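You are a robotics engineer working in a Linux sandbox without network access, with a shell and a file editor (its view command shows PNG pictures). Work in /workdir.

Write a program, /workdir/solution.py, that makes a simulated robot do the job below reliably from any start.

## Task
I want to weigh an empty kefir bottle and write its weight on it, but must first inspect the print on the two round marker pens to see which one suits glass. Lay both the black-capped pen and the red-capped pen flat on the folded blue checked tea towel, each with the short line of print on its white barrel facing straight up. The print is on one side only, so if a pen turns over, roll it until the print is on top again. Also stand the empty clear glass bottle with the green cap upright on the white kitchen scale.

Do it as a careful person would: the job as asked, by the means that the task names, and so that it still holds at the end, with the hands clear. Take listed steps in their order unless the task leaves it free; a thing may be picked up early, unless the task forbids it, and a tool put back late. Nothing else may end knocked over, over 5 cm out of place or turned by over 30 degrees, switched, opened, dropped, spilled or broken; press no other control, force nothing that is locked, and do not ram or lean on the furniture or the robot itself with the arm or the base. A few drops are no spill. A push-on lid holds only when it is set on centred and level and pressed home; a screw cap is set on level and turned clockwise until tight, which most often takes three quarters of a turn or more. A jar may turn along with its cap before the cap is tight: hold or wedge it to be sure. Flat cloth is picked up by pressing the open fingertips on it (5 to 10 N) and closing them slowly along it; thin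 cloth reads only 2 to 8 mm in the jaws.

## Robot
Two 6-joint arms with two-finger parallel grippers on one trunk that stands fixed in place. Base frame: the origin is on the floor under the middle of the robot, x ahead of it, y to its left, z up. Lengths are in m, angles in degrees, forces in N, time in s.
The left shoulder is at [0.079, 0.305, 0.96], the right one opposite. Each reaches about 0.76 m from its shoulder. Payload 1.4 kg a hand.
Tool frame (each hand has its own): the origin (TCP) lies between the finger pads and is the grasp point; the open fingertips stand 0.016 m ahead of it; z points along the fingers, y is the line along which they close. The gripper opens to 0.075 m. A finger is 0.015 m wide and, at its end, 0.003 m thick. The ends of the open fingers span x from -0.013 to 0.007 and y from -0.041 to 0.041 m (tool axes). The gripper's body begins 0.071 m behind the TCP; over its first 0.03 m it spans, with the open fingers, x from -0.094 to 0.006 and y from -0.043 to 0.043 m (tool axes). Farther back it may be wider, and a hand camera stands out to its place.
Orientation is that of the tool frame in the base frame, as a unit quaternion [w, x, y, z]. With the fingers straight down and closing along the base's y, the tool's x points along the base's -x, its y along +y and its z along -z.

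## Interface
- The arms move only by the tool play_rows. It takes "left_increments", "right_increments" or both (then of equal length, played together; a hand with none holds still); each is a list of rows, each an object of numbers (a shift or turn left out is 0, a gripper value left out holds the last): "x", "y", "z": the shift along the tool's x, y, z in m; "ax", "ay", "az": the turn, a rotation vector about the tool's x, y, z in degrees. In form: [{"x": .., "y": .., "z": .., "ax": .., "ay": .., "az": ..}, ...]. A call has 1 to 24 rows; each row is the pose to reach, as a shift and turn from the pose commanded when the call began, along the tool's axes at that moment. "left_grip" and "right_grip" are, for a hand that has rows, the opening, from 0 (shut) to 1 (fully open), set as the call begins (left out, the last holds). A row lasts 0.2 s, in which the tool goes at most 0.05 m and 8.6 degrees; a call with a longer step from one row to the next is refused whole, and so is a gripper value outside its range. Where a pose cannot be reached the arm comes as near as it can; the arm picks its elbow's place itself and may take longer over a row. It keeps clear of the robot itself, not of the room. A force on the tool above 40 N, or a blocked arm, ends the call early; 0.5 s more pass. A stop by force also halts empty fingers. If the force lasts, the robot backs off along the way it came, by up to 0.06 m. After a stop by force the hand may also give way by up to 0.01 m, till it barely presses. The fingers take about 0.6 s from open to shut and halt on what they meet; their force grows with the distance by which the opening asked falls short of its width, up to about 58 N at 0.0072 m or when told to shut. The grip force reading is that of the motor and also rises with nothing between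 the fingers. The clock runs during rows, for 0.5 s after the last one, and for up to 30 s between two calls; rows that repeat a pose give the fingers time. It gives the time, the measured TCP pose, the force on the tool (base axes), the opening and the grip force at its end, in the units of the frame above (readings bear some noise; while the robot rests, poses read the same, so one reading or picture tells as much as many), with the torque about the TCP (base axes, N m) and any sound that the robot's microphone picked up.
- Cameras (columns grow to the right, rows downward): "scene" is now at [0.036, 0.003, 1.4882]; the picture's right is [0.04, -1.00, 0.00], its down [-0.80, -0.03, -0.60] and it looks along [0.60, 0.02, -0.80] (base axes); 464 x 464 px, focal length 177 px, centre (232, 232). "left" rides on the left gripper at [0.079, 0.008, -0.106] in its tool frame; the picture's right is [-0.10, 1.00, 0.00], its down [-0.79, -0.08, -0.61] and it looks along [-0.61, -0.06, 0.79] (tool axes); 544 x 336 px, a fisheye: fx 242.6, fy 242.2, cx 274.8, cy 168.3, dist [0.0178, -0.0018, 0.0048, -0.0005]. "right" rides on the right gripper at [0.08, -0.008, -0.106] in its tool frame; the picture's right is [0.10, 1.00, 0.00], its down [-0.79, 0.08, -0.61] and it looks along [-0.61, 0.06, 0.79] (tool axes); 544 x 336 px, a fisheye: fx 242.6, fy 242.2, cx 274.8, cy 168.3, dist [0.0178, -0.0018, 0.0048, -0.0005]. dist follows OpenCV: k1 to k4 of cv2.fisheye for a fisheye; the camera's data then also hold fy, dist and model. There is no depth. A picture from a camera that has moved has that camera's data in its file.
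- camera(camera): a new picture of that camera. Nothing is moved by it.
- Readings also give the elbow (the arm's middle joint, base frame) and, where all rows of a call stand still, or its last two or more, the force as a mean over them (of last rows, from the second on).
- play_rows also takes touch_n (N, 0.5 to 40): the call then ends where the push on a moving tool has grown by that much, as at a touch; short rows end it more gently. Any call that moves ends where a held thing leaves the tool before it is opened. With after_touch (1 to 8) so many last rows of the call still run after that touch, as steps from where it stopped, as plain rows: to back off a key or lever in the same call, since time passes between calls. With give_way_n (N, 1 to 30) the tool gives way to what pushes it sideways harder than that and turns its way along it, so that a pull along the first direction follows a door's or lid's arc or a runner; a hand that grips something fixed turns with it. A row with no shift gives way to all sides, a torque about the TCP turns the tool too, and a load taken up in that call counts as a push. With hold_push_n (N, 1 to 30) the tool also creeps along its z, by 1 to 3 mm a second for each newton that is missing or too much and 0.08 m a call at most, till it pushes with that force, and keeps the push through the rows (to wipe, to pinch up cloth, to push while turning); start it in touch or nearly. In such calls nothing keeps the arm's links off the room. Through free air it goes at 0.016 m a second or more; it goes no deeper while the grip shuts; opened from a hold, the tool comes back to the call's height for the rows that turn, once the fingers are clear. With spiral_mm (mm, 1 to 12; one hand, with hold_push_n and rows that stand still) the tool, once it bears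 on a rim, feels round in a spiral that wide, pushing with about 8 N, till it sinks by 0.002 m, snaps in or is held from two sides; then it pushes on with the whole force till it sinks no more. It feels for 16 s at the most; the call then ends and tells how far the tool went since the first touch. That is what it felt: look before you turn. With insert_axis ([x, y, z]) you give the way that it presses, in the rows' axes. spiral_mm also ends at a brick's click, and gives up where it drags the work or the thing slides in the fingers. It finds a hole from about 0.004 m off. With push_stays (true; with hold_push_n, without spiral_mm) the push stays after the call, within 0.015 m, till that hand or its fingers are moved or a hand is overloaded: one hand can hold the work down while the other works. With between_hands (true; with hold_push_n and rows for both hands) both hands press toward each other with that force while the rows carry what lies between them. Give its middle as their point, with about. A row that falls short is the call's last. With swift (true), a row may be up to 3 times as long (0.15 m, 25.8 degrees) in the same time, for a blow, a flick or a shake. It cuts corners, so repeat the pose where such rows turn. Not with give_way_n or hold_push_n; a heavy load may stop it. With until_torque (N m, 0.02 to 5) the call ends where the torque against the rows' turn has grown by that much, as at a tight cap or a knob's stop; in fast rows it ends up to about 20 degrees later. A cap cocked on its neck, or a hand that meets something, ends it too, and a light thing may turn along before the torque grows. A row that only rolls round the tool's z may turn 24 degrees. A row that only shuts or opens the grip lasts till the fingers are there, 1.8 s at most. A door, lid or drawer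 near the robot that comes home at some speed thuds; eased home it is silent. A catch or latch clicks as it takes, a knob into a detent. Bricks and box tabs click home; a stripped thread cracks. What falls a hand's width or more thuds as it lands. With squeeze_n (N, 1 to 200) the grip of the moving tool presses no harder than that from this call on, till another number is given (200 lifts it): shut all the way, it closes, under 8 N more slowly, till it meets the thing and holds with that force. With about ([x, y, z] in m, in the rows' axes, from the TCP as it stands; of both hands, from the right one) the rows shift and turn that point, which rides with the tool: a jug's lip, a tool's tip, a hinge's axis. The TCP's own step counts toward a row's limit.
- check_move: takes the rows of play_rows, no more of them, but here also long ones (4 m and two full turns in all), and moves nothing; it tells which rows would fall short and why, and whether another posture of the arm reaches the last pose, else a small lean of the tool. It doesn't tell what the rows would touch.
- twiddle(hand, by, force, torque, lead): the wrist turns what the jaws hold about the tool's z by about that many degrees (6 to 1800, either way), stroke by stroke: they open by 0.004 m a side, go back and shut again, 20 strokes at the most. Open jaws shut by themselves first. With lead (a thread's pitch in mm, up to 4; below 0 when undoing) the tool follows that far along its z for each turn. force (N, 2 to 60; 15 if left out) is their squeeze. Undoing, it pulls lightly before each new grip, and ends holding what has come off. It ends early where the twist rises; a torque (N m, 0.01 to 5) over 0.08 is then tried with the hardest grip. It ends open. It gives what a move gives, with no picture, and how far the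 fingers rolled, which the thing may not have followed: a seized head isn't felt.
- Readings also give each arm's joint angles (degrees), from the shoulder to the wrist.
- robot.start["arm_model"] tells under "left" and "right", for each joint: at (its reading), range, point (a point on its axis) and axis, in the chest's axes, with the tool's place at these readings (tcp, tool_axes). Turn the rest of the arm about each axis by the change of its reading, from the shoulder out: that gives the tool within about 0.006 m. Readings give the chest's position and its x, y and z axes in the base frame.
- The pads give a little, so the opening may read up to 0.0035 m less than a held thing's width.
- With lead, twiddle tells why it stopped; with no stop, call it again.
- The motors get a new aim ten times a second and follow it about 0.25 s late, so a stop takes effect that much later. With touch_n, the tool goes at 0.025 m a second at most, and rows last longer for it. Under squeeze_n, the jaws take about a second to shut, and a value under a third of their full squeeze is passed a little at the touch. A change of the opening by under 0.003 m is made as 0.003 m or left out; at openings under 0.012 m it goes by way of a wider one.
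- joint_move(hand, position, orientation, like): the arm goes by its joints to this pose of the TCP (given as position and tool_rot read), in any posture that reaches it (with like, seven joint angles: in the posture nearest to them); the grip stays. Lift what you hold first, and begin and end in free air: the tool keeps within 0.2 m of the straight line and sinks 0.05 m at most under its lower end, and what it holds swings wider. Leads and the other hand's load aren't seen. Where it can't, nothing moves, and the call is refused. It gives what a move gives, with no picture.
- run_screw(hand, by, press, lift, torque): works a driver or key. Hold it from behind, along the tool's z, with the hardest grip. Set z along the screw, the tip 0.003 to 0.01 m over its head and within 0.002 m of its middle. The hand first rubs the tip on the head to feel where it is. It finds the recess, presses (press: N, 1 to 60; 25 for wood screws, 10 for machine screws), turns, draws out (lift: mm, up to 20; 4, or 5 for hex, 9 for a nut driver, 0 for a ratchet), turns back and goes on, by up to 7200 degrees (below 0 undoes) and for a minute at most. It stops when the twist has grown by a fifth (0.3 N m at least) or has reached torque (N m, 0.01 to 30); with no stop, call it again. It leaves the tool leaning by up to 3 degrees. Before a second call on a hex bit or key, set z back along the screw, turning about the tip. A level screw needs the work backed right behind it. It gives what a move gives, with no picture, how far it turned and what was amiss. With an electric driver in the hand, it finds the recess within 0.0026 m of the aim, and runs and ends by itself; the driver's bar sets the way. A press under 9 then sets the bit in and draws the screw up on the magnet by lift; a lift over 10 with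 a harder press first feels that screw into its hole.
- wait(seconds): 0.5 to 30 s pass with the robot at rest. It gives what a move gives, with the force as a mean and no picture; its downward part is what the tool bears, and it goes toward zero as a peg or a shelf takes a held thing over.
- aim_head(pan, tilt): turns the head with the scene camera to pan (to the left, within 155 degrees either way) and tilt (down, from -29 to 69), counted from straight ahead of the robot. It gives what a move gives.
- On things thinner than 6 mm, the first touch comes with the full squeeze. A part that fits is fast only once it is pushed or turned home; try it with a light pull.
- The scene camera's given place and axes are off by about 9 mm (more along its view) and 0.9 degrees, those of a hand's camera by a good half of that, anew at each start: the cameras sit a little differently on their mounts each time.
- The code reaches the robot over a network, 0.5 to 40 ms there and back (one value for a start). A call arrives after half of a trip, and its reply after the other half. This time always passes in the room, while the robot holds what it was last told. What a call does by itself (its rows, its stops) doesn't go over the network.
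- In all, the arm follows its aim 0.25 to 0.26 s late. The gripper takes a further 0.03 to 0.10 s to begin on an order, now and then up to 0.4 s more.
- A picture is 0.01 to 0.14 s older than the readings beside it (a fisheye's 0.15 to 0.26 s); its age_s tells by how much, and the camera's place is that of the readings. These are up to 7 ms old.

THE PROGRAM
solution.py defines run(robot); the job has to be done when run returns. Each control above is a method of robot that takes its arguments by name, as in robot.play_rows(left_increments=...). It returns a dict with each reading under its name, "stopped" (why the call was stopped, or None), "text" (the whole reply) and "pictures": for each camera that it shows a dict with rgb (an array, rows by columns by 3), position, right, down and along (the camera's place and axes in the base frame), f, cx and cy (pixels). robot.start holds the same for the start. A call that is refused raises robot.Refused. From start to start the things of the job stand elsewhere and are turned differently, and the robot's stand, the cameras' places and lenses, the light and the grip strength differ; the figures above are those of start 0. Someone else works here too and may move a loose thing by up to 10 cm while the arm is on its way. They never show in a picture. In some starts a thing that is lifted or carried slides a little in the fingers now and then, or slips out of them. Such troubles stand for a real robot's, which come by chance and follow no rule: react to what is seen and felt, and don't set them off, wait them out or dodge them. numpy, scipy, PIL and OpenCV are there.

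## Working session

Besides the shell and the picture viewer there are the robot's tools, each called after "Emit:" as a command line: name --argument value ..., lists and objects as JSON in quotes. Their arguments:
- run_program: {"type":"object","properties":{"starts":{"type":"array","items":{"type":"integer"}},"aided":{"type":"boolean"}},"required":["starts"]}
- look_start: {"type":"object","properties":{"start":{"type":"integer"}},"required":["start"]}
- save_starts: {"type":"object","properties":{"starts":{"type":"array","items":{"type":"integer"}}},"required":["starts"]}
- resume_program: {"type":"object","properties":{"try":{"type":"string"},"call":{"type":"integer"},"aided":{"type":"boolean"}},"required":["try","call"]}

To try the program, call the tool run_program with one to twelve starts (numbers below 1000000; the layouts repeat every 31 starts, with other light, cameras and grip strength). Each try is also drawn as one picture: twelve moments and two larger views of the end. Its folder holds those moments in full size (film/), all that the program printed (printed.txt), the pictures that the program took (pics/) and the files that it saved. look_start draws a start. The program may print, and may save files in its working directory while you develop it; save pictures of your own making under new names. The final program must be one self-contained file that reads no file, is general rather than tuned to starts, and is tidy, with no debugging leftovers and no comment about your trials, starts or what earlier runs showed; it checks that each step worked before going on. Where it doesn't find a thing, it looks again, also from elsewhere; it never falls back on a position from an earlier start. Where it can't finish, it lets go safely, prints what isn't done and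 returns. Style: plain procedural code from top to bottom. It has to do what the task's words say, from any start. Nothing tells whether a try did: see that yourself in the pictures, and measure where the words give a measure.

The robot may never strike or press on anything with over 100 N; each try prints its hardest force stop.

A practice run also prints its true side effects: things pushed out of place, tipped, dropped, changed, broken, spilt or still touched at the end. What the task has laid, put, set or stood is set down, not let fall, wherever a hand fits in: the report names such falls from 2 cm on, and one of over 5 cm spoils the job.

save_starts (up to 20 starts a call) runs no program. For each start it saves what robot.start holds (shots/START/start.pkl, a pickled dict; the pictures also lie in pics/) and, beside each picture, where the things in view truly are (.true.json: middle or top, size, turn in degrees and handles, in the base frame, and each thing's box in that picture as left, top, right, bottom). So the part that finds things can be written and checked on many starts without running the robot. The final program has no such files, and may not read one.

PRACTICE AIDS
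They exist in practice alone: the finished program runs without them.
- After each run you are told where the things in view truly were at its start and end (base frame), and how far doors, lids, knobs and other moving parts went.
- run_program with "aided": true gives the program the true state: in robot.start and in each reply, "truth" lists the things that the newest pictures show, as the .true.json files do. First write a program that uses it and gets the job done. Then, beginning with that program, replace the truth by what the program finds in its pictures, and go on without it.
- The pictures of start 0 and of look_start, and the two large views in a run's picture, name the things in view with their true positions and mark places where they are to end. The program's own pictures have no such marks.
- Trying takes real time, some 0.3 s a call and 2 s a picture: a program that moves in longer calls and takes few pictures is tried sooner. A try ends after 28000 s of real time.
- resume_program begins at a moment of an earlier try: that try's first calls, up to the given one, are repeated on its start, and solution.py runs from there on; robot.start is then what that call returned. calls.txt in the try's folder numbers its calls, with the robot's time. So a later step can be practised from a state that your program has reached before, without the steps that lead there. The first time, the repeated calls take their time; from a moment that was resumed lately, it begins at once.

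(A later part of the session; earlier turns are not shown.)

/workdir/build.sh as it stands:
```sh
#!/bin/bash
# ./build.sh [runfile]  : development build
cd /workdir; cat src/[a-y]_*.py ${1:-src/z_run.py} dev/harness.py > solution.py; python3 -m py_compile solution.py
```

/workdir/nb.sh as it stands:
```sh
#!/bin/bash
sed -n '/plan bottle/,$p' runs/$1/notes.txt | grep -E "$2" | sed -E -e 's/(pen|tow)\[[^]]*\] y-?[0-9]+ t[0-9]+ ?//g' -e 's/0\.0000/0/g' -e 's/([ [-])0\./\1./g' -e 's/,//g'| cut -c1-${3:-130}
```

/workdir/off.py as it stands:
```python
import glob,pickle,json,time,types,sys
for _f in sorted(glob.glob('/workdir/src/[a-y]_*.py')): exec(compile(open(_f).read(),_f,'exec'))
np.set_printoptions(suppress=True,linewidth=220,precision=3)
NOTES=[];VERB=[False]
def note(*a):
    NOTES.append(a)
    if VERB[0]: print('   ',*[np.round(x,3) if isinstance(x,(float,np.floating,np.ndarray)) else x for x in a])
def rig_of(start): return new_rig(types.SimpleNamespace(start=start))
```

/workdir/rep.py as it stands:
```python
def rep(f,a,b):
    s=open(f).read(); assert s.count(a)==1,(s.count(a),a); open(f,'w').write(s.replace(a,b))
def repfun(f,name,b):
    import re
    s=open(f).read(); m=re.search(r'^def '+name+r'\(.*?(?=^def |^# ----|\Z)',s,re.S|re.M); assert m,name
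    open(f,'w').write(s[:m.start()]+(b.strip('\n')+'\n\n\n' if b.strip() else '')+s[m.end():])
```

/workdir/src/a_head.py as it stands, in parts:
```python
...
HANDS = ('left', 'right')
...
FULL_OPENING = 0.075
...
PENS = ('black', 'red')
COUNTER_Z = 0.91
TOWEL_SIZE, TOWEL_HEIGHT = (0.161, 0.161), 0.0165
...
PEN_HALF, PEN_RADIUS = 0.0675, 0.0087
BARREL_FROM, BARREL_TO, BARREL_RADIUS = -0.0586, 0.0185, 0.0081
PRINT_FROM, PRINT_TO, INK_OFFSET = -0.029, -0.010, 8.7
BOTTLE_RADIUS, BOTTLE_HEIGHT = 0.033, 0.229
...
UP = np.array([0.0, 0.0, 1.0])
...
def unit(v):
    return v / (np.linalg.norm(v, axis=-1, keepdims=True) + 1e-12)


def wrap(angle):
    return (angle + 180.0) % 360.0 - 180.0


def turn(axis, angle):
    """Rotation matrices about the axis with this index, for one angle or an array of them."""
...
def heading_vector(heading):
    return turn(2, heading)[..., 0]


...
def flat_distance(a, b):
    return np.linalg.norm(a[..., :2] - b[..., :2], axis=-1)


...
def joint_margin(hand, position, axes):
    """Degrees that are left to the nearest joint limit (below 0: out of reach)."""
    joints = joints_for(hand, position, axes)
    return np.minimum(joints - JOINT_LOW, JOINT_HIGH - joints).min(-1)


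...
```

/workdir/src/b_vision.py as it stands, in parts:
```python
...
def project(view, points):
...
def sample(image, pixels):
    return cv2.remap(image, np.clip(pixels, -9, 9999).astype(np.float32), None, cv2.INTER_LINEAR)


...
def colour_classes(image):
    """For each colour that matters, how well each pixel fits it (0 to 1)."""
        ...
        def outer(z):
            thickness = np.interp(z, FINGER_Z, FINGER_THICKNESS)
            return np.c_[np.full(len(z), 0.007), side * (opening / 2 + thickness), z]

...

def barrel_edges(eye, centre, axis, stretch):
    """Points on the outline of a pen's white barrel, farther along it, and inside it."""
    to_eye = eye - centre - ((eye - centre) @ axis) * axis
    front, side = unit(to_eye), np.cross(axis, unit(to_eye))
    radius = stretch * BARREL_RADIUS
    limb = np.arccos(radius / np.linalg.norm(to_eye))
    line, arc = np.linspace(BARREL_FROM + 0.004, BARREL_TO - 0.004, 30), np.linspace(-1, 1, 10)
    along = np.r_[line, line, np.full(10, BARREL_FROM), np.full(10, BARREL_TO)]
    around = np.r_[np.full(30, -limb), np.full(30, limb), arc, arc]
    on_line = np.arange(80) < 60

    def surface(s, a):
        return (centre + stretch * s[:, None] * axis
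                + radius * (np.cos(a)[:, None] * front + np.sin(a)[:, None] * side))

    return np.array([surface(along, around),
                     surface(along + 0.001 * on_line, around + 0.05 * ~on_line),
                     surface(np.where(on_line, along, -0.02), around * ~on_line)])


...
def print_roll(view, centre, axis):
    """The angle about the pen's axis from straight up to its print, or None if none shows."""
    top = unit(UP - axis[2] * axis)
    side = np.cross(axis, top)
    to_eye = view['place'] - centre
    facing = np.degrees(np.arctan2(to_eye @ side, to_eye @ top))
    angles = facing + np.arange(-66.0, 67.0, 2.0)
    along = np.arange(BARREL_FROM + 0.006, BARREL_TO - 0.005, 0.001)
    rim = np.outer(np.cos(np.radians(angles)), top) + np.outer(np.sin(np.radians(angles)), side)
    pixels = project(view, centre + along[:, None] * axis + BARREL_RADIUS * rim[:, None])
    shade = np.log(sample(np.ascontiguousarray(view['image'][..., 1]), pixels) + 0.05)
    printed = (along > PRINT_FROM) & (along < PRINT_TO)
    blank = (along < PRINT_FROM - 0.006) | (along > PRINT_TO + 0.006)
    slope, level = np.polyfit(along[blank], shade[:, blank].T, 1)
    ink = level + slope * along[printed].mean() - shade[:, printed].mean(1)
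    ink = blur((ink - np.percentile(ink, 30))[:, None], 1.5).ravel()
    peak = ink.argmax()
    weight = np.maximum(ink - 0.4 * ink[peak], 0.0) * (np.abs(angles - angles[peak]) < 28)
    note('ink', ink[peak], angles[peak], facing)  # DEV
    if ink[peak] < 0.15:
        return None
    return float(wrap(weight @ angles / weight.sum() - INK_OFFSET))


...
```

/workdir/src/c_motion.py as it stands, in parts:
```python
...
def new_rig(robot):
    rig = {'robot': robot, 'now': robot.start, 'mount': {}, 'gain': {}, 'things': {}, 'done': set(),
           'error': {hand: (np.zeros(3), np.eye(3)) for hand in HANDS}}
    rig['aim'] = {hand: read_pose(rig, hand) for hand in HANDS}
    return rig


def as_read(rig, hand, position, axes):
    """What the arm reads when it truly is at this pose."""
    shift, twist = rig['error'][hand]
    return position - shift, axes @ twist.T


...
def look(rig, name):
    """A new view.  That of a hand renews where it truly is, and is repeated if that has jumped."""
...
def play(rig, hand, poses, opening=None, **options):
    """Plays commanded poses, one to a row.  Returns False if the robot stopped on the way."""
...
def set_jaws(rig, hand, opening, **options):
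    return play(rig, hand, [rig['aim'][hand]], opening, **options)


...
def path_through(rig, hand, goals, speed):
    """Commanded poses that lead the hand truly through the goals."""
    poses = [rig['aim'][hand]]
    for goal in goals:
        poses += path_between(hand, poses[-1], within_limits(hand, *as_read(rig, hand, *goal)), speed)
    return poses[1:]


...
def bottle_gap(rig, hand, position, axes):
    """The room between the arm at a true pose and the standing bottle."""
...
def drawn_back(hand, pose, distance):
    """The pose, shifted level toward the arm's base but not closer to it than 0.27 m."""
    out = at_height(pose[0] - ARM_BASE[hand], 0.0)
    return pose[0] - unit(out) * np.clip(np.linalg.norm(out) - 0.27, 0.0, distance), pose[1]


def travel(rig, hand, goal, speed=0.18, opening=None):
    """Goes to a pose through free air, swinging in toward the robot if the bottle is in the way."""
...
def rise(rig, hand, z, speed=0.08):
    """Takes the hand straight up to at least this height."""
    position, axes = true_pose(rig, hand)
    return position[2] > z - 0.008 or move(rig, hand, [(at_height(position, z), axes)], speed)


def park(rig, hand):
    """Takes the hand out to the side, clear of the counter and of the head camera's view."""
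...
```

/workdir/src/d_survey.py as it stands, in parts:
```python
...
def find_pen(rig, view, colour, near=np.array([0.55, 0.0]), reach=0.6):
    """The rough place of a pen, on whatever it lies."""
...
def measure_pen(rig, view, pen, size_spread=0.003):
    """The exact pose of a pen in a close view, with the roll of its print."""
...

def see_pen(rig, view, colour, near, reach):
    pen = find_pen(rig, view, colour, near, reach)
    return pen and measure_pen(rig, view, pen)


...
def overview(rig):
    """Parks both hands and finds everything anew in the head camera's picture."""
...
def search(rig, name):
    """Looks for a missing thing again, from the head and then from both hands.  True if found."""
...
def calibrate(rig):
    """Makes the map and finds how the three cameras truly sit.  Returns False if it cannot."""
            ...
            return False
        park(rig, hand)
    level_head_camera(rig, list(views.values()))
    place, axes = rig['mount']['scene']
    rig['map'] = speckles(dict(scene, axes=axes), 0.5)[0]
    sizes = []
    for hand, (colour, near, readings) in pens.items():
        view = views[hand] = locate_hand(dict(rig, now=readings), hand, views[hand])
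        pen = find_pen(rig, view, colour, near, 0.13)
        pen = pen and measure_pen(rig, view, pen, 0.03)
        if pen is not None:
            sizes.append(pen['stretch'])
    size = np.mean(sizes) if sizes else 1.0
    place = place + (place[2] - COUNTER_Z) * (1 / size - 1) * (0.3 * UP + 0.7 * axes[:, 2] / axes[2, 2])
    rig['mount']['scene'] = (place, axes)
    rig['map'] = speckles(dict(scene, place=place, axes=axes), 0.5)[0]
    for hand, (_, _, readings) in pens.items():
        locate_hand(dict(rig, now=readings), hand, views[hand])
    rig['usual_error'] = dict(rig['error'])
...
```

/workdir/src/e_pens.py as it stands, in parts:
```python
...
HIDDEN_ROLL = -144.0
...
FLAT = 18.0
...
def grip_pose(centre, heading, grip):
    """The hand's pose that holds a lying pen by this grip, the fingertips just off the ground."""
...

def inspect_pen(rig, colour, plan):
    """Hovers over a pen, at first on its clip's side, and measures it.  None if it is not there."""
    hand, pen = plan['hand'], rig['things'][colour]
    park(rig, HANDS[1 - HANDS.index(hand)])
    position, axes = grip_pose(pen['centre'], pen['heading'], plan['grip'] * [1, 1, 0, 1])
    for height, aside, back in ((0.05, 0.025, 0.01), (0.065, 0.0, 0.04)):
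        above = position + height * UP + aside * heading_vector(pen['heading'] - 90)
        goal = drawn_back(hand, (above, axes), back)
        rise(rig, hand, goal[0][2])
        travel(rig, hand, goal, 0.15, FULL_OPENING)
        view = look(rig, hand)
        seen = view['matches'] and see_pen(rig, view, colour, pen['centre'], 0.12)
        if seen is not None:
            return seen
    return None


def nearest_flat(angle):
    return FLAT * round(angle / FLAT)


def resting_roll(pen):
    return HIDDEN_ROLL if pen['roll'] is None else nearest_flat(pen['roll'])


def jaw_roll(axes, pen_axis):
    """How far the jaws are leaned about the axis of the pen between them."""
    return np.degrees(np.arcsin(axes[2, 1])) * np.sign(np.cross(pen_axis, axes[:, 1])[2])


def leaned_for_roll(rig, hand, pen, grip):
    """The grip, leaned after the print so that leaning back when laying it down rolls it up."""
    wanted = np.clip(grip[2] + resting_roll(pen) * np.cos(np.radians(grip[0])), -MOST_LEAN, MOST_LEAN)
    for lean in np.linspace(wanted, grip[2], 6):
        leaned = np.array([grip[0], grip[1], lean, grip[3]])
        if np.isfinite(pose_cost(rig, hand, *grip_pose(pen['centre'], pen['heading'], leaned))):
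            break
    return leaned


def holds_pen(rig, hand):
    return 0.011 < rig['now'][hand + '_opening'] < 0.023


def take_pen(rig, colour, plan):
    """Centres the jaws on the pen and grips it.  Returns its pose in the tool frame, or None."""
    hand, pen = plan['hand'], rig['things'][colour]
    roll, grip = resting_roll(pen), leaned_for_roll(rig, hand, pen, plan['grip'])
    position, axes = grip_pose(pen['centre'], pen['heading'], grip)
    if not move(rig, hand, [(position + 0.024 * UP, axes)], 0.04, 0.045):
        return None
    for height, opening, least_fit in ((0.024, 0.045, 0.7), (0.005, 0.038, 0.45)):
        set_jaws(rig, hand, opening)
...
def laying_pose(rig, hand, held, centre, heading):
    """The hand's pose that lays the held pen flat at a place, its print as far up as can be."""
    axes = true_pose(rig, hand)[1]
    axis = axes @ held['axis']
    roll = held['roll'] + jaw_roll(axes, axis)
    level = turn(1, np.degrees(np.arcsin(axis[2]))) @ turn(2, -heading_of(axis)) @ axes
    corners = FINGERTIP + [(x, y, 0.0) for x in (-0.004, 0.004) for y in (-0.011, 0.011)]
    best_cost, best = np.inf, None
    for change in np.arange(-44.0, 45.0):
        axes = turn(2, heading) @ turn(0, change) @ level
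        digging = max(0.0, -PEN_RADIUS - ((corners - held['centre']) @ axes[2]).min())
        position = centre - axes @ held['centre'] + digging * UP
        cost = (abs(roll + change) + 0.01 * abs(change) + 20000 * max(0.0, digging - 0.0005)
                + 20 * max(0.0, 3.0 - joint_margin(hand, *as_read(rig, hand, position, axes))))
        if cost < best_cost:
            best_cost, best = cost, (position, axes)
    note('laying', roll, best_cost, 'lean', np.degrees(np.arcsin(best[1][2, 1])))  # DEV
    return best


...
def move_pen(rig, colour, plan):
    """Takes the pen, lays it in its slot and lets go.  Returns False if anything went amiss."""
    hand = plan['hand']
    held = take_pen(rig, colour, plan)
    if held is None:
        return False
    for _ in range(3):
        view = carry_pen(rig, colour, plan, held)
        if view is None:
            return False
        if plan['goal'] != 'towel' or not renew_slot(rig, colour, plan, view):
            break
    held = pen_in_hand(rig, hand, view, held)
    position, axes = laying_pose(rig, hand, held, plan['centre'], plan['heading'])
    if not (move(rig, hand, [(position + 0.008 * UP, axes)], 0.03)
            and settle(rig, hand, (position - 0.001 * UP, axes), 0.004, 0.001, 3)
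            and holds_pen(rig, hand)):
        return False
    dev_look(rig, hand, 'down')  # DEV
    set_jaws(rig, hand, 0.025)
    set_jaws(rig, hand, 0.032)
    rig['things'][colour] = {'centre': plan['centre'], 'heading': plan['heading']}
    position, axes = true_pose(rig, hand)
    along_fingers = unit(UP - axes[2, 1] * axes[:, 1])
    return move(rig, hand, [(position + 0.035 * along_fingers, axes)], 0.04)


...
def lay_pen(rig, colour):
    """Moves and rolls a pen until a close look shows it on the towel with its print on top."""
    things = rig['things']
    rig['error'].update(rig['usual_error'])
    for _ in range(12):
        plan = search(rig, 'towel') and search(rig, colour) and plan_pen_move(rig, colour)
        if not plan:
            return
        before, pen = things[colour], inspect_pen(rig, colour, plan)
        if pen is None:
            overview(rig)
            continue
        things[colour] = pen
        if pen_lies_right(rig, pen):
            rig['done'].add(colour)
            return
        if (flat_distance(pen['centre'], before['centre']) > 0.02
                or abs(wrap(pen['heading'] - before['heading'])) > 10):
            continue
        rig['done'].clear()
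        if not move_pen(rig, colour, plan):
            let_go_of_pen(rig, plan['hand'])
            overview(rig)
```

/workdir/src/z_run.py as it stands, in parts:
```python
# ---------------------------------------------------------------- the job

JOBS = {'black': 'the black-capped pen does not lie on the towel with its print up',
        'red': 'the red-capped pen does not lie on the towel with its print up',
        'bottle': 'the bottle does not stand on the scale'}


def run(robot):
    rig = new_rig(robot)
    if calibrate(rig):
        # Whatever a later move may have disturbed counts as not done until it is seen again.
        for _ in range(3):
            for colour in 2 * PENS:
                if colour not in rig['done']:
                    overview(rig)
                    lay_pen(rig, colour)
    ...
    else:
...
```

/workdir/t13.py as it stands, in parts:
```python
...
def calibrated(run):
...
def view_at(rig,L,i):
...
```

View /workdir/v/a1.png

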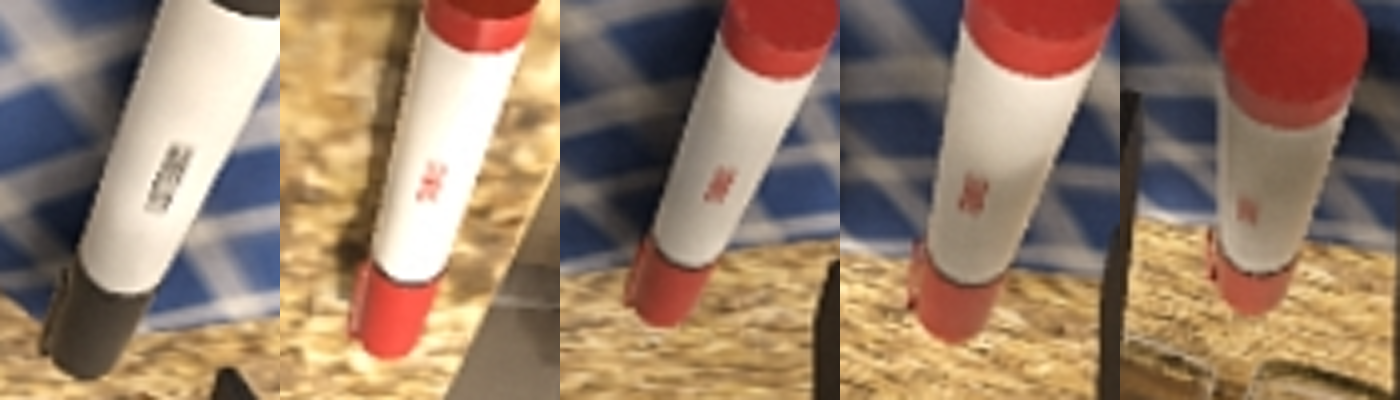

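```bash
cd /workdir && grep -E "held" runs/015_start134/notes.txt | sed -n '4,8p' | cut -c1-100; grep -E "held" runs/015_start153/notes.txt | cut -c1-100; cat > e.py <<'E'
from rep import *
c='src/c_motion.py';d='src/d_survey.py';e='src/e_pens.py';f='src/f_bottle.py';b='src/b_vision.py';a='src/a_head.py'
rep(b,'''def barrel_edges(''','''def align_pen(view, colour, pen):
    """Finds in a close, slanting view where along its line the pen lies, and which way round."""
    axis, to_eye = heading_vector(pen['heading']), view['place'] - pen['centre']
    front = 0.9 * BARREL_RADIUS * unit(to_eye - (to_eye @ axis) * axis)
    along, shifts = np.arange(-PEN_HALF, PEN_HALF, 0.001), np.arange(-0.06, 0.06, 0.001)
    on_barrel = (along > BARREL_FROM) & (along < BARREL_TO)
    scores = []
    for direction in (1, -1):
        line = pen['centre'] + (shifts[:, None] + direction * along)[..., None] * axis
        facing, behind = (colour_classes(sample(view['image'], project(view, line + offset)))
                          for offset in (front, -front))
        scores.append(np.where(on_barrel, facing['white'], facing[colour]).mean(1)
                      + 0.5 * np.maximum(behind['white'], behind[colour]).mean(1))
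    flipped, shift = np.unravel_index(np.argmax(scores), (2, len(shifts)))
    note('align', flipped, shifts[shift], np.max(scores, 1))  # DEV
    return {'centre': pen['centre'] + shifts[shift] * axis, 'heading': pen['heading'] + 180.0 * flipped}


def barrel_edges(''')
rep(d,'''def see_pen(rig, view, colour, near, reach):
    pen = find_pen(rig, view, colour, near, reach)
    return pen and measure_pen(rig, view, pen)''','''def see_pen(rig, view, colour, near, size_spread=0.003):
    pen = find_pen(rig, view, colour, near, 0.125)
    return pen and measure_pen(rig, view, align_pen(view, colour, pen), size_spread)''')
rep(d,'''        pen = find_pen(rig, view, colour, near, 0.13)
        pen = pen and measure_pen(rig, view, pen, 0.03)
''','''        pen = see_pen(rig, view, colour, near, 0.03)
''')
rep(e,"see_pen(rig, view, colour, pen['centre'], 0.12)","see_pen(rig, view, colour, pen['centre'])")
rep(a,"PRINT_FROM, PRINT_TO, INK_OFFSET = -0.029, -0.010, 8.7","PRINT_MIDDLE, INK_OFFSET = -0.0195, 8.7")
rep(b,'''    printed = (along > PRINT_FROM) & (along < PRINT_TO)
    blank = (along < PRINT_FROM - 0.006) | (along > PRINT_TO + 0.006)
''','''    printed, blank = np.abs(along - PRINT_MIDDLE) < 0.006, np.abs(along - PRINT_MIDDLE) > 0.015
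''')
E
python3 e.py; cat > t20.py <<'E'
# collects the inspection views of aided runs
from t13 import *
import re
D=[]
for d in sorted(glob.glob('runs/01[45]_*')):
    run=d[5:];N=open(d+'/notes.txt').read().split('\n')
    try: rig,L=calibrated(run)
    except AssertionError: print('skip',run);continue
    col=None
    for l in N:
        w=l.split()
        if len(w)<4: continue
        if w[2]=='slab' and w[3]=='towel': x=re.search(r'\[(.*)\] (\S+)',l);tow={'centre':np.r_[np.array(x[1].split(),float),COUNTER_Z+TOWEL_HEIGHT],'heading':float(x[2]),'size':TOWEL_SIZE}
        if w[2]=='plan' and w[3] in PENS: col=w[3]
        if w[2]=='spot' and col==w[3] and L[int(w[0])][1].get('camera') in HANDS:
            i=int(w[0]);near=np.array(re.search(r'\[(.*)\]',l)[1].split(),float);v=view_at(rig,L,i)
            T=min([x for x in L[i][2]['truth'] if x['name']=='marker pen'],key=lambda x:np.linalg.norm(x['centre'][:2]-near))
            v['image']=v['image'].astype(np.float16);v['clear']=v['clear']>0
            D.append((run,i,col,near,v,tow,T));col=None
pickle.dump(D,open('v/insp.pkl','wb'));print(len(D))
E
python3 t20.py; cat > t21.py <<'E'
from off import *
D=pickle.load(open('v/insp.pkl','rb'));R=[]
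for run,i,col,near,v,tow,T in D:
    v=dict(v,image=v['image'].astype(np.float32),clear=v['clear'].astype(np.float32));NOTES.clear()
    p=see_pen({'things':{'towel':tow}},v,col,near);al=[n for n in NOTES if n[0]=='align'][0];ink=[n for n in NOTES if n[0]=='ink'][0]
    err=None if p['roll'] is None else abs(p['roll'])-T['tilt'];R.append((T['tilt'],ink[1],err if err is not None else np.nan,p['fitting'],abs(al[3][0]-al[3][1])))
    if al[1] or abs(wrap(p['heading']-T['yaw']))>5 or p['fitting']<.9 or (T['tilt']<60 and (err is None or abs(err)>4.5 or ink[1]<.22)) or (T['tilt']>100 and ink[1]>.09):
        print(run,i,col,'t',T['tilt'],'flip',al[1],'%.3f'%al[2],al[3],'dh %.0f'%wrap(p['heading']-T['yaw']),'fit',p['fitting'],'ink %.2f'%ink[1],p['roll'] and round(p['roll'],1))
R=np.array(R);v=R[:,0]<60
print(np.percentile(R[v,1],[0,5,50]),np.percentile(R[R[:,0]>100,1],[50,95,100]),np.nanstd(R[R[:,0]==0,2]),np.nanmax(R[R[:,0]==0,2]),R[:,4].min())
E
python3 t21.py
```

```text
149 237.3 held [-30.29 -0.0794 39.39] [-30.56 0.0000 40.17] pitch -0.3762 -1.036 fit 0.5875
183 280.4 held [-31.86 -0.01648 40.79] [-30.92 -0.0000 40.74] pitch -0.541 -0.8787 fit 0.7125
223 328.3 held [-30.82 -0.3667 39.29] [-30.69 -0.0000 40.13] pitch -1.233 -1.125 fit 0.6
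257 370.4 held [-33.86 0.09285 39.22] [-32.41 0.0000 39.03] pitch -0.2178 -0.751 fit 0.75
290 411.3 held [-33.95 -0.1708 43.28] [-35.36 -0.0000 43.92] pitch 0.8248 -0.5792 fit 0.5625
45 87.1 held [4.911 0.3944 15.91] [4.369 -0.0000 15.31] pitch -0.5571 0.2158 fit 0.775
78 131.9 held [4.043 0.1366 13.85] [3.039 -0.0000 13.41] pitch -0.6214 0.6691 fit 0.7
114 190.9 held [-0.4425 -0.4909 11.36] [-0.3578 -0.0000 11.63] pitch 0.07292 0.02333 fit 0.45
149
015_start134 21 black t 0 flip 1 -0.053 [1.447 1.451] dh -180 fit 1.0 ink 0.35 -18.6
015_start134 235 red t 54 flip 0 -0.015 [1.433 1.245] dh -1 fit 1.0 ink 0.41 60.1
015_start134 269 red t 54 flip 0 -0.018 [1.415 1.251] dh -1 fit 1.0 ink 0.31 59.4
015_start134 336 red t 54 flip 0 -0.019 [1.425 1.236] dh -0 fit 1.0 ink 0.32 60.4
015_start134 965 black t 0 flip 1 -0.050 [1.411 1.448] dh -179 fit 0.975 ink 0.18 -20.9
015_start134 1142 red t 162 flip 0 -0.016 [1.437 1.195] dh -0 fit 0.975 ink 0.10 None
015_start134 1175 red t 108 flip 0 -0.015 [1.438 1.144] dh 0 fit 1.0 ink 0.09 None
015_start134 1245 red t 36 flip 0 -0.017 [1.439 1.132] dh 1 fit 1.0 ink 0.29 -42.7
015_start134 1278 red t 54 flip 0 -0.014 [1.442 1.14 ] dh -1 fit 1.0 ink 0.43 60.9
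015_start134 1380 black t 54 flip 0 -0.009 [1.399 1.371] dh -3 fit 0.5625 ink 0.55 73.4
015_start134 1484 red t 54 flip 0 -0.016 [1.438 1.14 ] dh -0 fit 1.0 ink 0.45 60.9
015_start134 1518 red t 54 flip 0 -0.018 [1.434 1.159] dh -0 fit 1.0 ink 0.48 59.8
015_start153 57 black t 54 flip 0 0.003 [1.454 1.151] dh 0 fit 0.975 ink 0.43 -58.9
015_start153 132 black t 0 flip 0 0.002 [1.445 1.124] dh -1 fit 1.0 ink 0.22 1.7
[0.177 0.289 0.401] [0.062 0.091 0.097] 2.6541184814550296 20.8984304122572 0.004255414009094238
```

```bash
cd /workdir && cat > t22.py <<'E'
from off import *
D=pickle.load(open('v/insp.pkl','rb'));ims=[]
for run,i,col,near,v,tow,T in D:
    if run=='015_start134' and i in(21,965,1380):
        im=(np.clip(v['image'].astype(np.float32),0,1)*255).astype(np.uint8)[:300,170:400,::-1];ims.append(cv2.resize(im,None,fx=1.7,fy=1.7))
cv2.imwrite('v/a1.png',np.hstack(ims))
E
python3 t22.py
```

```text
(no output)
```

View /workdir/v/a1.png

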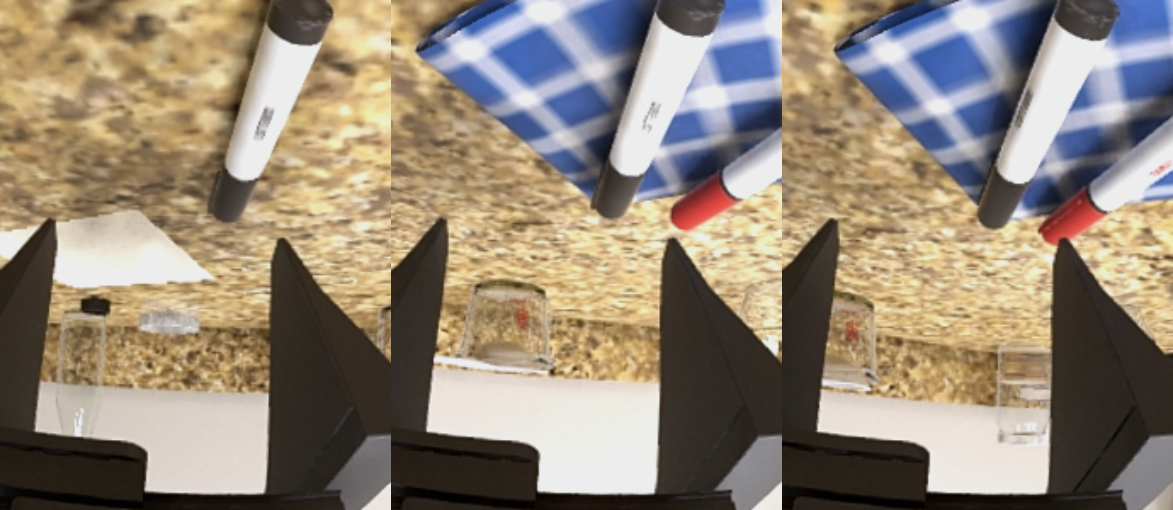

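```bash
cd /workdir && cat > e.py <<'E'
from rep import *
c='src/c_motion.py';d='src/d_survey.py';e='src/e_pens.py';f='src/f_bottle.py';b='src/b_vision.py';a='src/a_head.py'
repfun(b,'align_pen','''
def align_pen(view, colour, pen):
    """Finds in a close, slanting view where along its line the pen lies, and which way round."""
    axis, to_eye = heading_vector(pen['heading']), view['place'] - pen['centre']
    front = 0.9 * BARREL_RADIUS * unit(to_eye - (to_eye @ axis) * axis)

    def share(name, points):
        pixels = project(view, points)
        return (colour_classes(sample(view['image'], pixels))[name] * sample(view['clear'], pixels)).mean(1)

    half = (BARREL_TO - BARREL_FROM) / 2
    middles = pen['centre'] + np.arange(-0.06, 0.06, 0.001)[:, None, None] * axis
    barrel = np.linspace(-half, half, 60)[:, None] * axis
    ends = np.outer((-1, 1), half + np.linspace(0.001, 0.008, 6)).reshape(-1, 1) * axis
    middle = middles[np.argmax(share('white', middles + front + barrel)
                               + 0.3 * share(colour, middles + front + ends)), 0]
    cap = np.outer((1, -1), half + np.linspace(0.026, 0.046, 12))[..., None] * axis
    ahead, behind = share(colour, middle + cap)
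    note('align', int(behind > ahead + 0.2), (middle - pen['centre']) @ axis, np.array([ahead, behind]))  # DEV
    heading = pen['heading'] + 180.0 * (behind > ahead + 0.2)
    return {'centre': middle - (BARREL_FROM + half) * heading_vector(heading), 'heading': heading}
''')
rep(b,"if ink[peak] < 0.15:","if ink[peak] < 0.125:")
repfun(e,'inspect_pen','''
def nearest_flat(angle):
    return FLAT * round(angle / FLAT)


def resting_roll(pen):
    return HIDDEN_ROLL if pen['roll'] is None else nearest_flat(pen['roll'])


def inspect_pen(rig, colour, plan):
    """Hovers over a pen and measures it, from a second place too unless its print is on top."""
    hand, pen, seen = plan['hand'], rig['things'][colour], None
    park(rig, HANDS[1 - HANDS.index(hand)])
    position, axes = grip_pose(pen['centre'], pen['heading'], plan['grip'] * [1, 1, 0, 1])
    for height, to_clip_side, back in ((0.05, 0.02, 0.015), (0.06, 0.05, 0.025)):
        above = position + height * UP + to_clip_side * heading_vector(pen['heading'] - 90)
        goal = drawn_back(hand, (above, axes), back)
        for _ in range(6):
            if bottle_gap(rig, hand, *goal) < 0.02:
                goal = drawn_back(hand, goal, 0.015)
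        rise(rig, hand, goal[0][2])
        travel(rig, hand, goal, 0.15, FULL_OPENING)
        view = look(rig, hand)
        latest = view['matches'] and see_pen(rig, view, colour, pen['centre'])
        if latest is not None and (seen is None or seen['roll'] is None or resting_roll(latest) == 0):
            seen = latest
        if seen is not None and (resting_roll(seen) == 0 or has_moved(seen, pen)):
            break
    return seen


def has_moved(pen, before):
    return (flat_distance(pen['centre'], before['centre']) > 0.02
            or abs(wrap(pen['heading'] - before['heading'])) > 10)
''')
s=open(e).read()
dup='''def nearest_flat(angle):
    return FLAT * round(angle / FLAT)


def resting_roll(pen):
    return HIDDEN_ROLL if pen['roll'] is None else nearest_flat(pen['roll'])


def jaw_roll'''
assert s.count(dup)==1;open(e,'w').write(s.replace(dup,'def jaw_roll'))
rep(e,'''        if (flat_distance(pen['centre'], before['centre']) > 0.02
                or abs(wrap(pen['heading'] - before['heading'])) > 10):
''','''        if has_moved(pen, before):
''')
rep(e,'''    for lean in np.linspace(wanted, grip[2], 6):
''','''    for lean in (wanted, 0.8 * wanted + 0.2 * grip[2], grip[2]):
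''')
rep(e,'''    for change in np.arange(-44.0, 45.0):
        axes = turn(2, heading) @ turn(0, change) @ level
        digging = max(0.0, -PEN_RADIUS - ((corners - held['centre']) @ axes[2]).min())
        position = centre - axes @ held['centre'] + digging * UP
        cost = (abs(roll + change) + 0.01 * abs(change) + 20000 * max(0.0, digging - 0.0005)
                + 20 * max(0.0, 3.0 - joint_margin(hand, *as_read(rig, hand, position, axes))))
''','''    for lean in np.arange(-FLAT, FLAT + 1):
        laid = held['roll'] + lean
        axes = turn(2, heading) @ turn(0, laid - roll) @ level
        digging = max(0.0, -PEN_RADIUS - ((corners - held['centre']) @ axes[2]).min())
        position = centre - axes @ held['centre'] + digging * UP
        cost = (abs(nearest_flat(laid)) + 0.6 * (laid - nearest_flat(laid)) ** 2 + (digging / 0.0006) ** 2
                + 20 * max(0.0, 3.0 - joint_margin(hand, *as_read(rig, hand, position, axes))))
''')
rep(e,'''    set_jaws(rig, hand, 0.025)
    set_jaws(rig, hand, 0.032)
    rig['things'][colour] = {'centre': plan['centre'], 'heading': plan['heading']}
''','''    set_jaws(rig, hand, 0.025)
    set_jaws(rig, hand, 0.032 if abs(axes[2, 1]) < 0.15 else 0.025)
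    rig['things'][colour] = {'centre': plan['centre'], 'heading': plan['heading']}
''')
E
python3 e.py; python3 t21.py
```

```text
015_start134 235 red t 54 flip 0 -0.035 [1. 0.] dh -1 fit 1.0 ink 0.41 60.1
015_start134 269 red t 54 flip 0 -0.038 [0.979 0.   ] dh -1 fit 1.0 ink 0.31 59.1
015_start134 336 red t 54 flip 0 -0.037 [1. 0.] dh -0 fit 1.0 ink 0.32 60.5
015_start134 965 black t 0 flip 0 -0.028 [1. 0.] dh 0 fit 0.975 ink 0.16 3.3
015_start134 1142 red t 162 flip 0 -0.035 [1. 0.] dh -0 fit 0.975 ink 0.10 None
015_start134 1175 red t 108 flip 0 -0.034 [1. 0.] dh 0 fit 1.0 ink 0.09 None
015_start134 1245 red t 36 flip 0 -0.035 [1. 0.] dh 0 fit 1.0 ink 0.29 -42.8
015_start134 1278 red t 54 flip 0 -0.032 [1. 0.] dh -1 fit 1.0 ink 0.43 61.0
015_start134 1380 black t 54 flip 0 -0.026 [1. 0.] dh -3 fit 0.5375 ink 0.55 72.1
015_start134 1484 red t 54 flip 0 -0.033 [1. 0.] dh -0 fit 1.0 ink 0.45 61.0
015_start134 1518 red t 54 flip 0 -0.037 [1. 0.] dh -0 fit 1.0 ink 0.48 59.8
015_start153 57 black t 54 flip 0 -0.016 [0.833 0.   ] dh 0 fit 0.975 ink 0.43 -58.9
015_start153 132 black t 0 flip 0 -0.018 [0.872 0.008] dh -1 fit 1.0 ink 0.22 1.8
[0.16  0.289 0.402] [0.062 0.092 0.098] 0.7852420293788213 3.6756544172930035 0.5
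```

```bash
cd /workdir && for s in 128 136; do ./nb.sh 015_start$s "gripped|STOP|route|CAM scene" 110; done; cat > dev/drop_pen.py <<'E'
_travel=travel;_S={'n':0}
def travel(rig,hand,goal,speed=0.18,opening=None):
    if holds_pen(rig,hand):
        _S['n']+=1
        rng=_S.setdefault('rng',np.random.default_rng(int(rig['robot'].start['pictures']['scene']['rgb'].sum())))
        if not _S.get(hand):
            _S[hand]=1
            path=path_through(rig,hand,[goal],speed);k=int(rng.uniform(0.15,0.85)*len(path));note('STOPPED x: injected drop of the pen',k/len(path))
            play(rig,hand,path[:k+1]);play(rig,hand,path[k+1:k+4] or [path[-1]],0.03);set_jaws(rig,hand,0.0);return False
    return _travel(rig,hand,goal,speed,opening)
def run(robot):
    rig = new_rig(robot)
    calibrate(rig)
    for colour in 2 * PENS:
        if colour not in rig['done'] and len(_LOG)<500:
            overview(rig)
            lay_pen(rig, colour)
    overview(rig);print(rig['done'])
E
./build.sh dev/drop_pen.py
```

```text
114 197.8 gripped .0341 45.8
114 197.8 route [.7251 -.05373 .91] [.6536 .05414 .919] [.582 .162 .928] .038
121 209.4 STOPPED stopped in row 5 (right hand): the held thing left the tool; the commanded pose is now the m
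127 222.0 CAM scene bot[.734 -.048 1.023] y88 t0
142 249.5 gripped .0348 44.9
142 249.5 route [.7322 -.05489 .91] [.6621 .05355 .919] [.592 .162 .928] .038
165 276.8 CAM scene bot[.595 .17 1.067] y110 t1
184 303.8 CAM scene bot[.596 .173 1.041] y110 t0
112 199.0 gripped .034 54.6
112 199.0 route [.6881 .0079 .91] [.612 .139 .919] [.536 .27 .928] .038
118 208.5 STOPPED stopped in row 5 (left hand): the held thing left the tool; the commanded pose is now the me
124 220.4 CAM scene bot[.695 .021 1.023] y-161 t0
138 246.8 gripped .034 54.9
138 246.8 route [.6876 .0208 .91] [.6118 .1454 .919] [.536 .27 .928] .038
161 274.9 CAM scene bot[.541 .267 1.073] y-142 t1
180 299.8 CAM scene bot[.547 .267 1.041] y-142 t0
```

Emit:
run_program --starts '[134,201,202,203,204,205]' --aided true

```text
start 134: the program ran to its end; ended at 224 s after 129 calls; force stops 0; side effects: none; picture: runs/016_start134/film.png
truly, at the start (base frame, m): marker pen middle [0.606, -0.311, 0.919], turned -13.0 degrees; folded tea towel middle [0.571, -0.095, 0.918], turned -158.0 degrees; marker pen middle [0.456, 0.095, 0.919], turned 167.0 degrees; glass bottle middle [0.725, 0.004, 1.023], turned -98.0 degrees; kitchen scale pan top [0.588, 0.22, 0.928], turned -90.0 degrees; kitchen scale tare button middle [0.484, 0.165, 0.929], slid to -0.0 (shut 0.0, open 0.002); kitchen scale middle [0.57, 0.22, 0.919], turned -90.0 degrees; top left unit drawer middle [0.627, 0.45, 0.786], slid to 0.0 (shut 0.0, open 0.475); right middle cupboard door middle [0.429, -0.449, 0.515], turned to 0.0 degrees (shut 0.0, open 108.0); second left unit drawer middle [0.627, 0.45, 0.641], slid to 0.0 (shut 0.0, open 0.475)
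truly, at the end (base frame, m): marker pen middle [0.57, -0.12, 0.936], turned -12.0 degrees; folded tea towel middle [0.572, -0.095, 0.918], turned -159.0 degrees; marker pen middle [0.576, -0.074, 0.936], turned 168.0 degrees; glass bottle middle [0.725, 0.004, 1.023], turned -98.0 degrees; kitchen scale pan top [0.588, 0.22, 0.928], turned -90.0 degrees; wooden spoon middle [0.47, -0.85, 0.918], turned -90.0 degrees; kitchen scale tare button middle [0.484, 0.165, 0.929], slid to -0.0 (shut 0.0, open 0.002)
truly, parts that move: kitchen scale tare button slides from 0 (shut) to 2 (open) mm: -0 at the start, -0 to -0 on the way, -0 at the end; top left unit drawer slides from 0 (shut) to 475 (open) mm: 0 at the start, 0 to 0 on the way, 0 at the end; right middle cupboard door turns from 0 (shut) to 108 (open) degrees: 0 at the start, 0 to 0 on the way, 0 at the end; second left unit drawer slides from 0 (shut) to 475 (open) mm: 0 at the start, 0 to 0 on the way, 0 at the end; left middle cupboard door turns from 0 (shut) to 108 (open) degrees: 0 at the start, 0 to 0 on the way, 0 at the end
{'red', 'black'}

start 201: the program ran to its end; ended at 496 s after 341 calls; force stops 0; side effects: none; picture: runs/016_start201/film.png
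truly, at the start (base frame, m): marker pen middle [0.491, -0.297, 0.919], turned 27.0 degrees; folded tea towel middle [0.423, -0.089, 0.918], turned -39.0 degrees; marker pen middle [0.55, 0.075, 0.919], turned 12.0 degrees; glass bottle middle [0.679, -0.016, 1.023], turned 95.0 degrees; kitchen scale pan top [0.538, 0.22, 0.928], turned -90.0 degrees; kitchen scale tare button middle [0.434, 0.165, 0.929], slid to -0.0 (shut 0.0, open 0.002); kitchen scale middle [0.52, 0.22, 0.919], turned -90.0 degrees; top left unit drawer middle [0.577, 0.45, 0.786], slid to 0.0 (shut 0.0, open 0.475); dial middle [0.66, 0.54, 0.958], turned to 0.0 degrees (shut 0.0, open 355.0); kitchen timer middle [0.66, 0.54, 0.927], turned -80.0 degrees
truly, at the end (base frame, m): marker pen middle [0.418, -0.112, 0.936], turned -13.0 degrees; folded tea towel middle [0.423, -0.09, 0.918], turned -39.0 degrees; marker pen middle [0.427, -0.068, 0.936], turned -12.0 degrees; glass bottle middle [0.679, -0.016, 1.023], turned 95.0 degrees; kitchen scale pan top [0.538, 0.22, 0.928], turned -90.0 degrees; kitchen scale tare button middle [0.434, 0.165, 0.929], slid to -0.0 (shut 0.0, open 0.002); wooden spoon middle [0.42, -0.85, 0.918], turned -90.0 degrees; dial middle [0.66, 0.54, 0.958], turned to 0.0 degrees (shut 0.0, open 355.0); kitchen scale middle [0.52, 0.22, 0.919], turned -90.0 degrees; top left unit drawer middle [0.577, 0.45, 0.786], slid to 0.0 (shut 0.0, open 0.475); kitchen timer middle [0.66, 0.54, 0.927], turned -80.0 degrees
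truly, parts that move: kitchen scale tare button slides from 0 (shut) to 2 (open) mm: -0 at the start, -0 to -0 on the way, -0 at the end; top left unit drawer slides from 0 (shut) to 475 (open) mm: 0 at the start, 0 to 0 on the way, 0 at the end; dial turns from 0 (shut) to 355 (open) degrees: 0 at the start, 0 to 0 on the way, 0 at the end; right middle cupboard door turns from 0 (shut) to 108 (open) degrees: 0 at the start, 0 to 0 on the way, 0 at the end; left middle cupboard door turns from 0 (shut) to 108 (open) degrees: 0 at the start, 0 to 0 on the way, 0 at the end
{'black', 'red'}

start 202: the program ran to its end; ended at 265 s after 157 calls; force stops 0; side effects: marker on the floor; picture: runs/016_start202/film.png
truly, at the start (base frame, m): marker pen middle [0.552, -0.337, 0.919], turned -117.0 degrees; folded tea towel middle [0.575, -0.141, 0.918], turned -152.0 degrees; marker pen middle [0.564, 0.128, 0.919], turned 9.0 degrees; glass bottle middle [0.727, 0.102, 1.023], turned 61.0 degrees; kitchen scale pan top [0.588, 0.27, 0.928], turned -90.0 degrees; kitchen scale tare button middle [0.484, 0.215, 0.929], slid to -0.0 (shut 0.0, open 0.002); kitchen scale middle [0.57, 0.27, 0.919], turned -90.0 degrees; top left unit drawer middle [0.627, 0.5, 0.786], slid to 0.0 (shut 0.0, open 0.475); right middle cupboard door middle [0.429, -0.399, 0.515], turned to 0.0 degrees (shut 0.0, open 108.0)
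truly, at the end (base frame, m): marker pen middle [0.269, -0.2, 0.008], turned 58.0 degrees; folded tea towel middle [0.575, -0.141, 0.918], turned -152.0 degrees; marker pen middle [0.571, -0.119, 0.936], turned 12.0 degrees; glass bottle middle [0.727, 0.102, 1.023], turned 61.0 degrees; kitchen scale pan top [0.588, 0.27, 0.928], turned -90.0 degrees; wooden spoon middle [0.47, -0.8, 0.918], turned -90.0 degrees; kitchen scale tare button middle [0.484, 0.215, 0.929], slid to -0.0 (shut 0.0, open 0.002); kitchen scale middle [0.57, 0.27, 0.919], turned -90.0 degrees
truly, parts that move: kitchen scale tare button slides from 0 (shut) to 2 (open) mm: -0 at the start, -0 to -0 on the way, -0 at the end; top left unit drawer slides from 0 (shut) to 475 (open) mm: 0 at the start, 0 to 0 on the way, 0 at the end; right middle cupboard door turns from 0 (shut) to 108 (open) degrees: 0 at the start, 0 to 0 on the way, 0 at the end; left middle cupboard door turns from 0 (shut) to 108 (open) degrees: 0 at the start, 0 to 0 on the way, 0 at the end
{'red'}

start 203: the program ran to its end; ended at 232 s after 127 calls; force stops 0; side effects: none; picture: runs/016_start203/film.png
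truly, at the start (base frame, m): marker pen middle [0.468, -0.34, 0.919], turned -50.0 degrees; folded tea towel middle [0.446, -0.103, 0.918], turned -111.0 degrees; marker pen middle [0.535, 0.092, 0.919], turned -169.0 degrees; glass bottle middle [0.726, 0.058, 1.023], turned -27.0 degrees; kitchen scale pan top [0.538, 0.22, 0.928], turned -90.0 degrees; kitchen scale tare button middle [0.434, 0.165, 0.929], slid to -0.0 (shut 0.0, open 0.002); kitchen scale middle [0.52, 0.22, 0.919], turned -90.0 degrees; top left unit drawer middle [0.577, 0.45, 0.786], slid to 0.0 (shut 0.0, open 0.475); second left unit drawer middle [0.577, 0.45, 0.641], slid to 0.0 (shut 0.0, open 0.475); right middle cupboard door middle [0.379, -0.449, 0.515], turned to 0.0 degrees (shut 0.0, open 108.0); kitchen timer middle [0.66, 0.54, 0.927], turned -80.0 degrees; dial middle [0.66, 0.54, 0.958], turned to 0.0 degrees (shut 0.0, open 355.0); muslin jar cover middle [0.73, -0.44, 0.91], its own corners [[0.635, -0.378, 0.91], [0.668, -0.535, 0.91], [0.825, -0.502, 0.91], [0.792, -0.345, 0.91]], 100% lying open
truly, at the end (base frame, m): marker pen middle [0.439, -0.153, 0.936], turned -37.0 degrees; folded tea towel middle [0.448, -0.103, 0.918], turned -111.0 degrees; marker pen middle [0.457, -0.084, 0.936], turned 157.0 degrees; glass bottle middle [0.726, 0.058, 1.023], turned -27.0 degrees; kitchen scale pan top [0.538, 0.22, 0.928], turned -90.0 degrees; dial middle [0.66, 0.54, 0.958], turned to 0.0 degrees (shut 0.0, open 355.0); wooden spoon middle [0.42, -0.85, 0.918], turned -90.0 degrees; kitchen timer middle [0.66, 0.54, 0.927], turned -80.0 degrees; top left unit drawer middle [0.577, 0.45, 0.786], slid to 0.0 (shut 0.0, open 0.475); kitchen scale middle [0.52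, 0.22, 0.919], turned -90.0 degrees
truly, parts that move: kitchen scale tare button slides from 0 (shut) to 2 (open) mm: -0 at the start, -0 to -0 on the way, -0 at the end; top left unit drawer slides from 0 (shut) to 475 (open) mm: 0 at the start, 0 to 0 on the way, 0 at the end; second left unit drawer slides from 0 (shut) to 475 (open) mm: 0 at the start, 0 to 0 on the way, 0 at the end; right middle cupboard door turns from 0 (shut) to 108 (open) degrees: 0 at the start, 0 to 0 on the way, 0 at the end; dial turns from 0 (shut) to 355 (open) degrees: 0 at the start, 0 to 0 on the way, 0 at the end; left middle cupboard door turns from 0 (shut) to 108 (open) degrees: 0 at the start, 0 to 0 on the way, 0 at the end
{'red', 'black'}

start 204: the program ran to its end; ended at 224 s after 135 calls; force stops 0; side effects: none; picture: runs/016_start204/film.png
truly, at the start (base frame, m): marker pen middle [0.528, -0.353, 0.919], turned 157.0 degrees; folded tea towel middle [0.601, -0.152, 0.918], turned 111.0 degrees; marker pen middle [0.509, -0.002, 0.919], turned 18.0 degrees; glass bottle middle [0.739, 0.004, 1.023], turned -92.0 degrees; kitchen scale pan top [0.588, 0.17, 0.928], turned -90.0 degrees; kitchen scale tare button middle [0.484, 0.115, 0.929], slid to -0.0 (shut 0.0, open 0.002); kitchen scale middle [0.57, 0.17, 0.919], turned -90.0 degrees; top left unit drawer middle [0.627, 0.4, 0.786], slid to 0.0 (shut 0.0, open 0.475); right middle cupboard door middle [0.429, -0.499, 0.515], turned to 0.0 degrees (shut 0.0, open 108.0); wooden spoon middle [0.47, -0.9, 0.918], turned -90.0 degrees; second left unit drawer middle [0.627, 0.4, 0.641], slid to 0.0 (shut 0.0, open 0.475)
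truly, at the end (base frame, m): marker pen middle [0.606, -0.17, 0.936], turned -168.0 degrees; folded tea towel middle [0.601, -0.152, 0.918], turned 111.0 degrees; marker pen middle [0.595, -0.131, 0.936], turned 11.0 degrees; glass bottle middle [0.739, 0.004, 1.023], turned -92.0 degrees; kitchen scale pan top [0.588, 0.17, 0.928], turned -90.0 degrees
truly, parts that move: kitchen scale tare button slides from 0 (shut) to 2 (open) mm: -0 at the start, -0 to -0 on the way, -0 at the end; top left unit drawer slides from 0 (shut) to 475 (open) mm: 0 at the start, 0 to 0 on the way, 0 at the end; right middle cupboard door turns from 0 (shut) to 108 (open) degrees: 0 at the start, 0 to 0 on the way, 0 at the end; second left unit drawer slides from 0 (shut) to 475 (open) mm: 0 at the start, 0 to 0 on the way, 0 at the end; left middle cupboard door turns from 0 (shut) to 108 (open) degrees: 0 at the start, 0 to 0 on the way, 0 at the end
{'red', 'black'}

start 205: the program ran to its end; ended at 563 s after 391 calls; force stops 0; side effects: none; picture: runs/016_start205/film.png
truly, at the start (base frame, m): marker pen middle [0.524, -0.291, 0.919], turned 130.0 degrees; folded tea towel middle [0.442, -0.066, 0.918], turned 143.0 degrees; marker pen middle [0.479, 0.138, 0.919], turned 4.0 degrees; glass bottle middle [0.636, 0.086, 1.023], turned -161.0 degrees; kitchen scale pan top [0.488, 0.27, 0.928], turned -90.0 degrees; kitchen scale tare button middle [0.384, 0.215, 0.929], slid to -0.0 (shut 0.0, open 0.002); kitchen scale middle [0.47, 0.27, 0.919], turned -90.0 degrees; top left unit drawer middle [0.527, 0.5, 0.786], slid to 0.0 (shut 0.0, open 0.475); small glass bowl middle [0.68, 0.22, 0.939], turned -90.0 degrees; wooden spoon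 middle [0.37, -0.8, 0.918], turned -90.0 degrees; green bottle cap middle [0.636, 0.086, 1.131], turned -161.0 degrees; dial middle [0.61, 0.59, 0.958], turned to 0.0 degrees (shut 0.0, open 355.0); kitchen timer middle [0.61, 0.59, 0.927], turned -80.0 degrees
truly, at the end (base frame, m): marker pen middle [0.439, -0.083, 0.936], turned 168.0 degrees; folded tea towel middle [0.442, -0.061, 0.918], turned 141.0 degrees; marker pen middle [0.446, -0.045, 0.936], turned -13.0 degrees; glass bottle middle [0.636, 0.086, 1.023], turned -161.0 degrees; kitchen scale pan top [0.488, 0.27, 0.928], turned -90.0 degrees; kitchen scale tare button middle [0.384, 0.215, 0.929], slid to -0.0 (shut 0.0, open 0.002); kitchen scale middle [0.47, 0.27, 0.919], turned -90.0 degrees; wooden spoon middle [0.37, -0.8, 0.918], turned -90.0 degrees; dial middle [0.61, 0.59, 0.958], turned to 0.0 degrees (shut 0.0, open 355.0); top left unit drawer middle [0.527, 0.5, 0.786], slid to 0.0 (shut 0.0, open 0.475); kitchen timer middle [0.61, 0.59, 0.927], turned -80.0 degrees
truly, parts that move: kitchen scale tare button slides from 0 (shut) to 2 (open) mm: -0 at the start, -0 to -0 on the way, -0 at the end; top left unit drawer slides from 0 (shut) to 475 (open) mm: 0 at the start, 0 to 0 on the way, 0 at the end; dial turns from 0 (shut) to 355 (open) degrees: 0 at the start, 0 to 0 on the way, 0 at the end; left middle cupboard door turns from 0 (shut) to 108 (open) degrees: 0 at the start, 0 to 0 on the way, 0 at the end
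{'black', 'red'}
```

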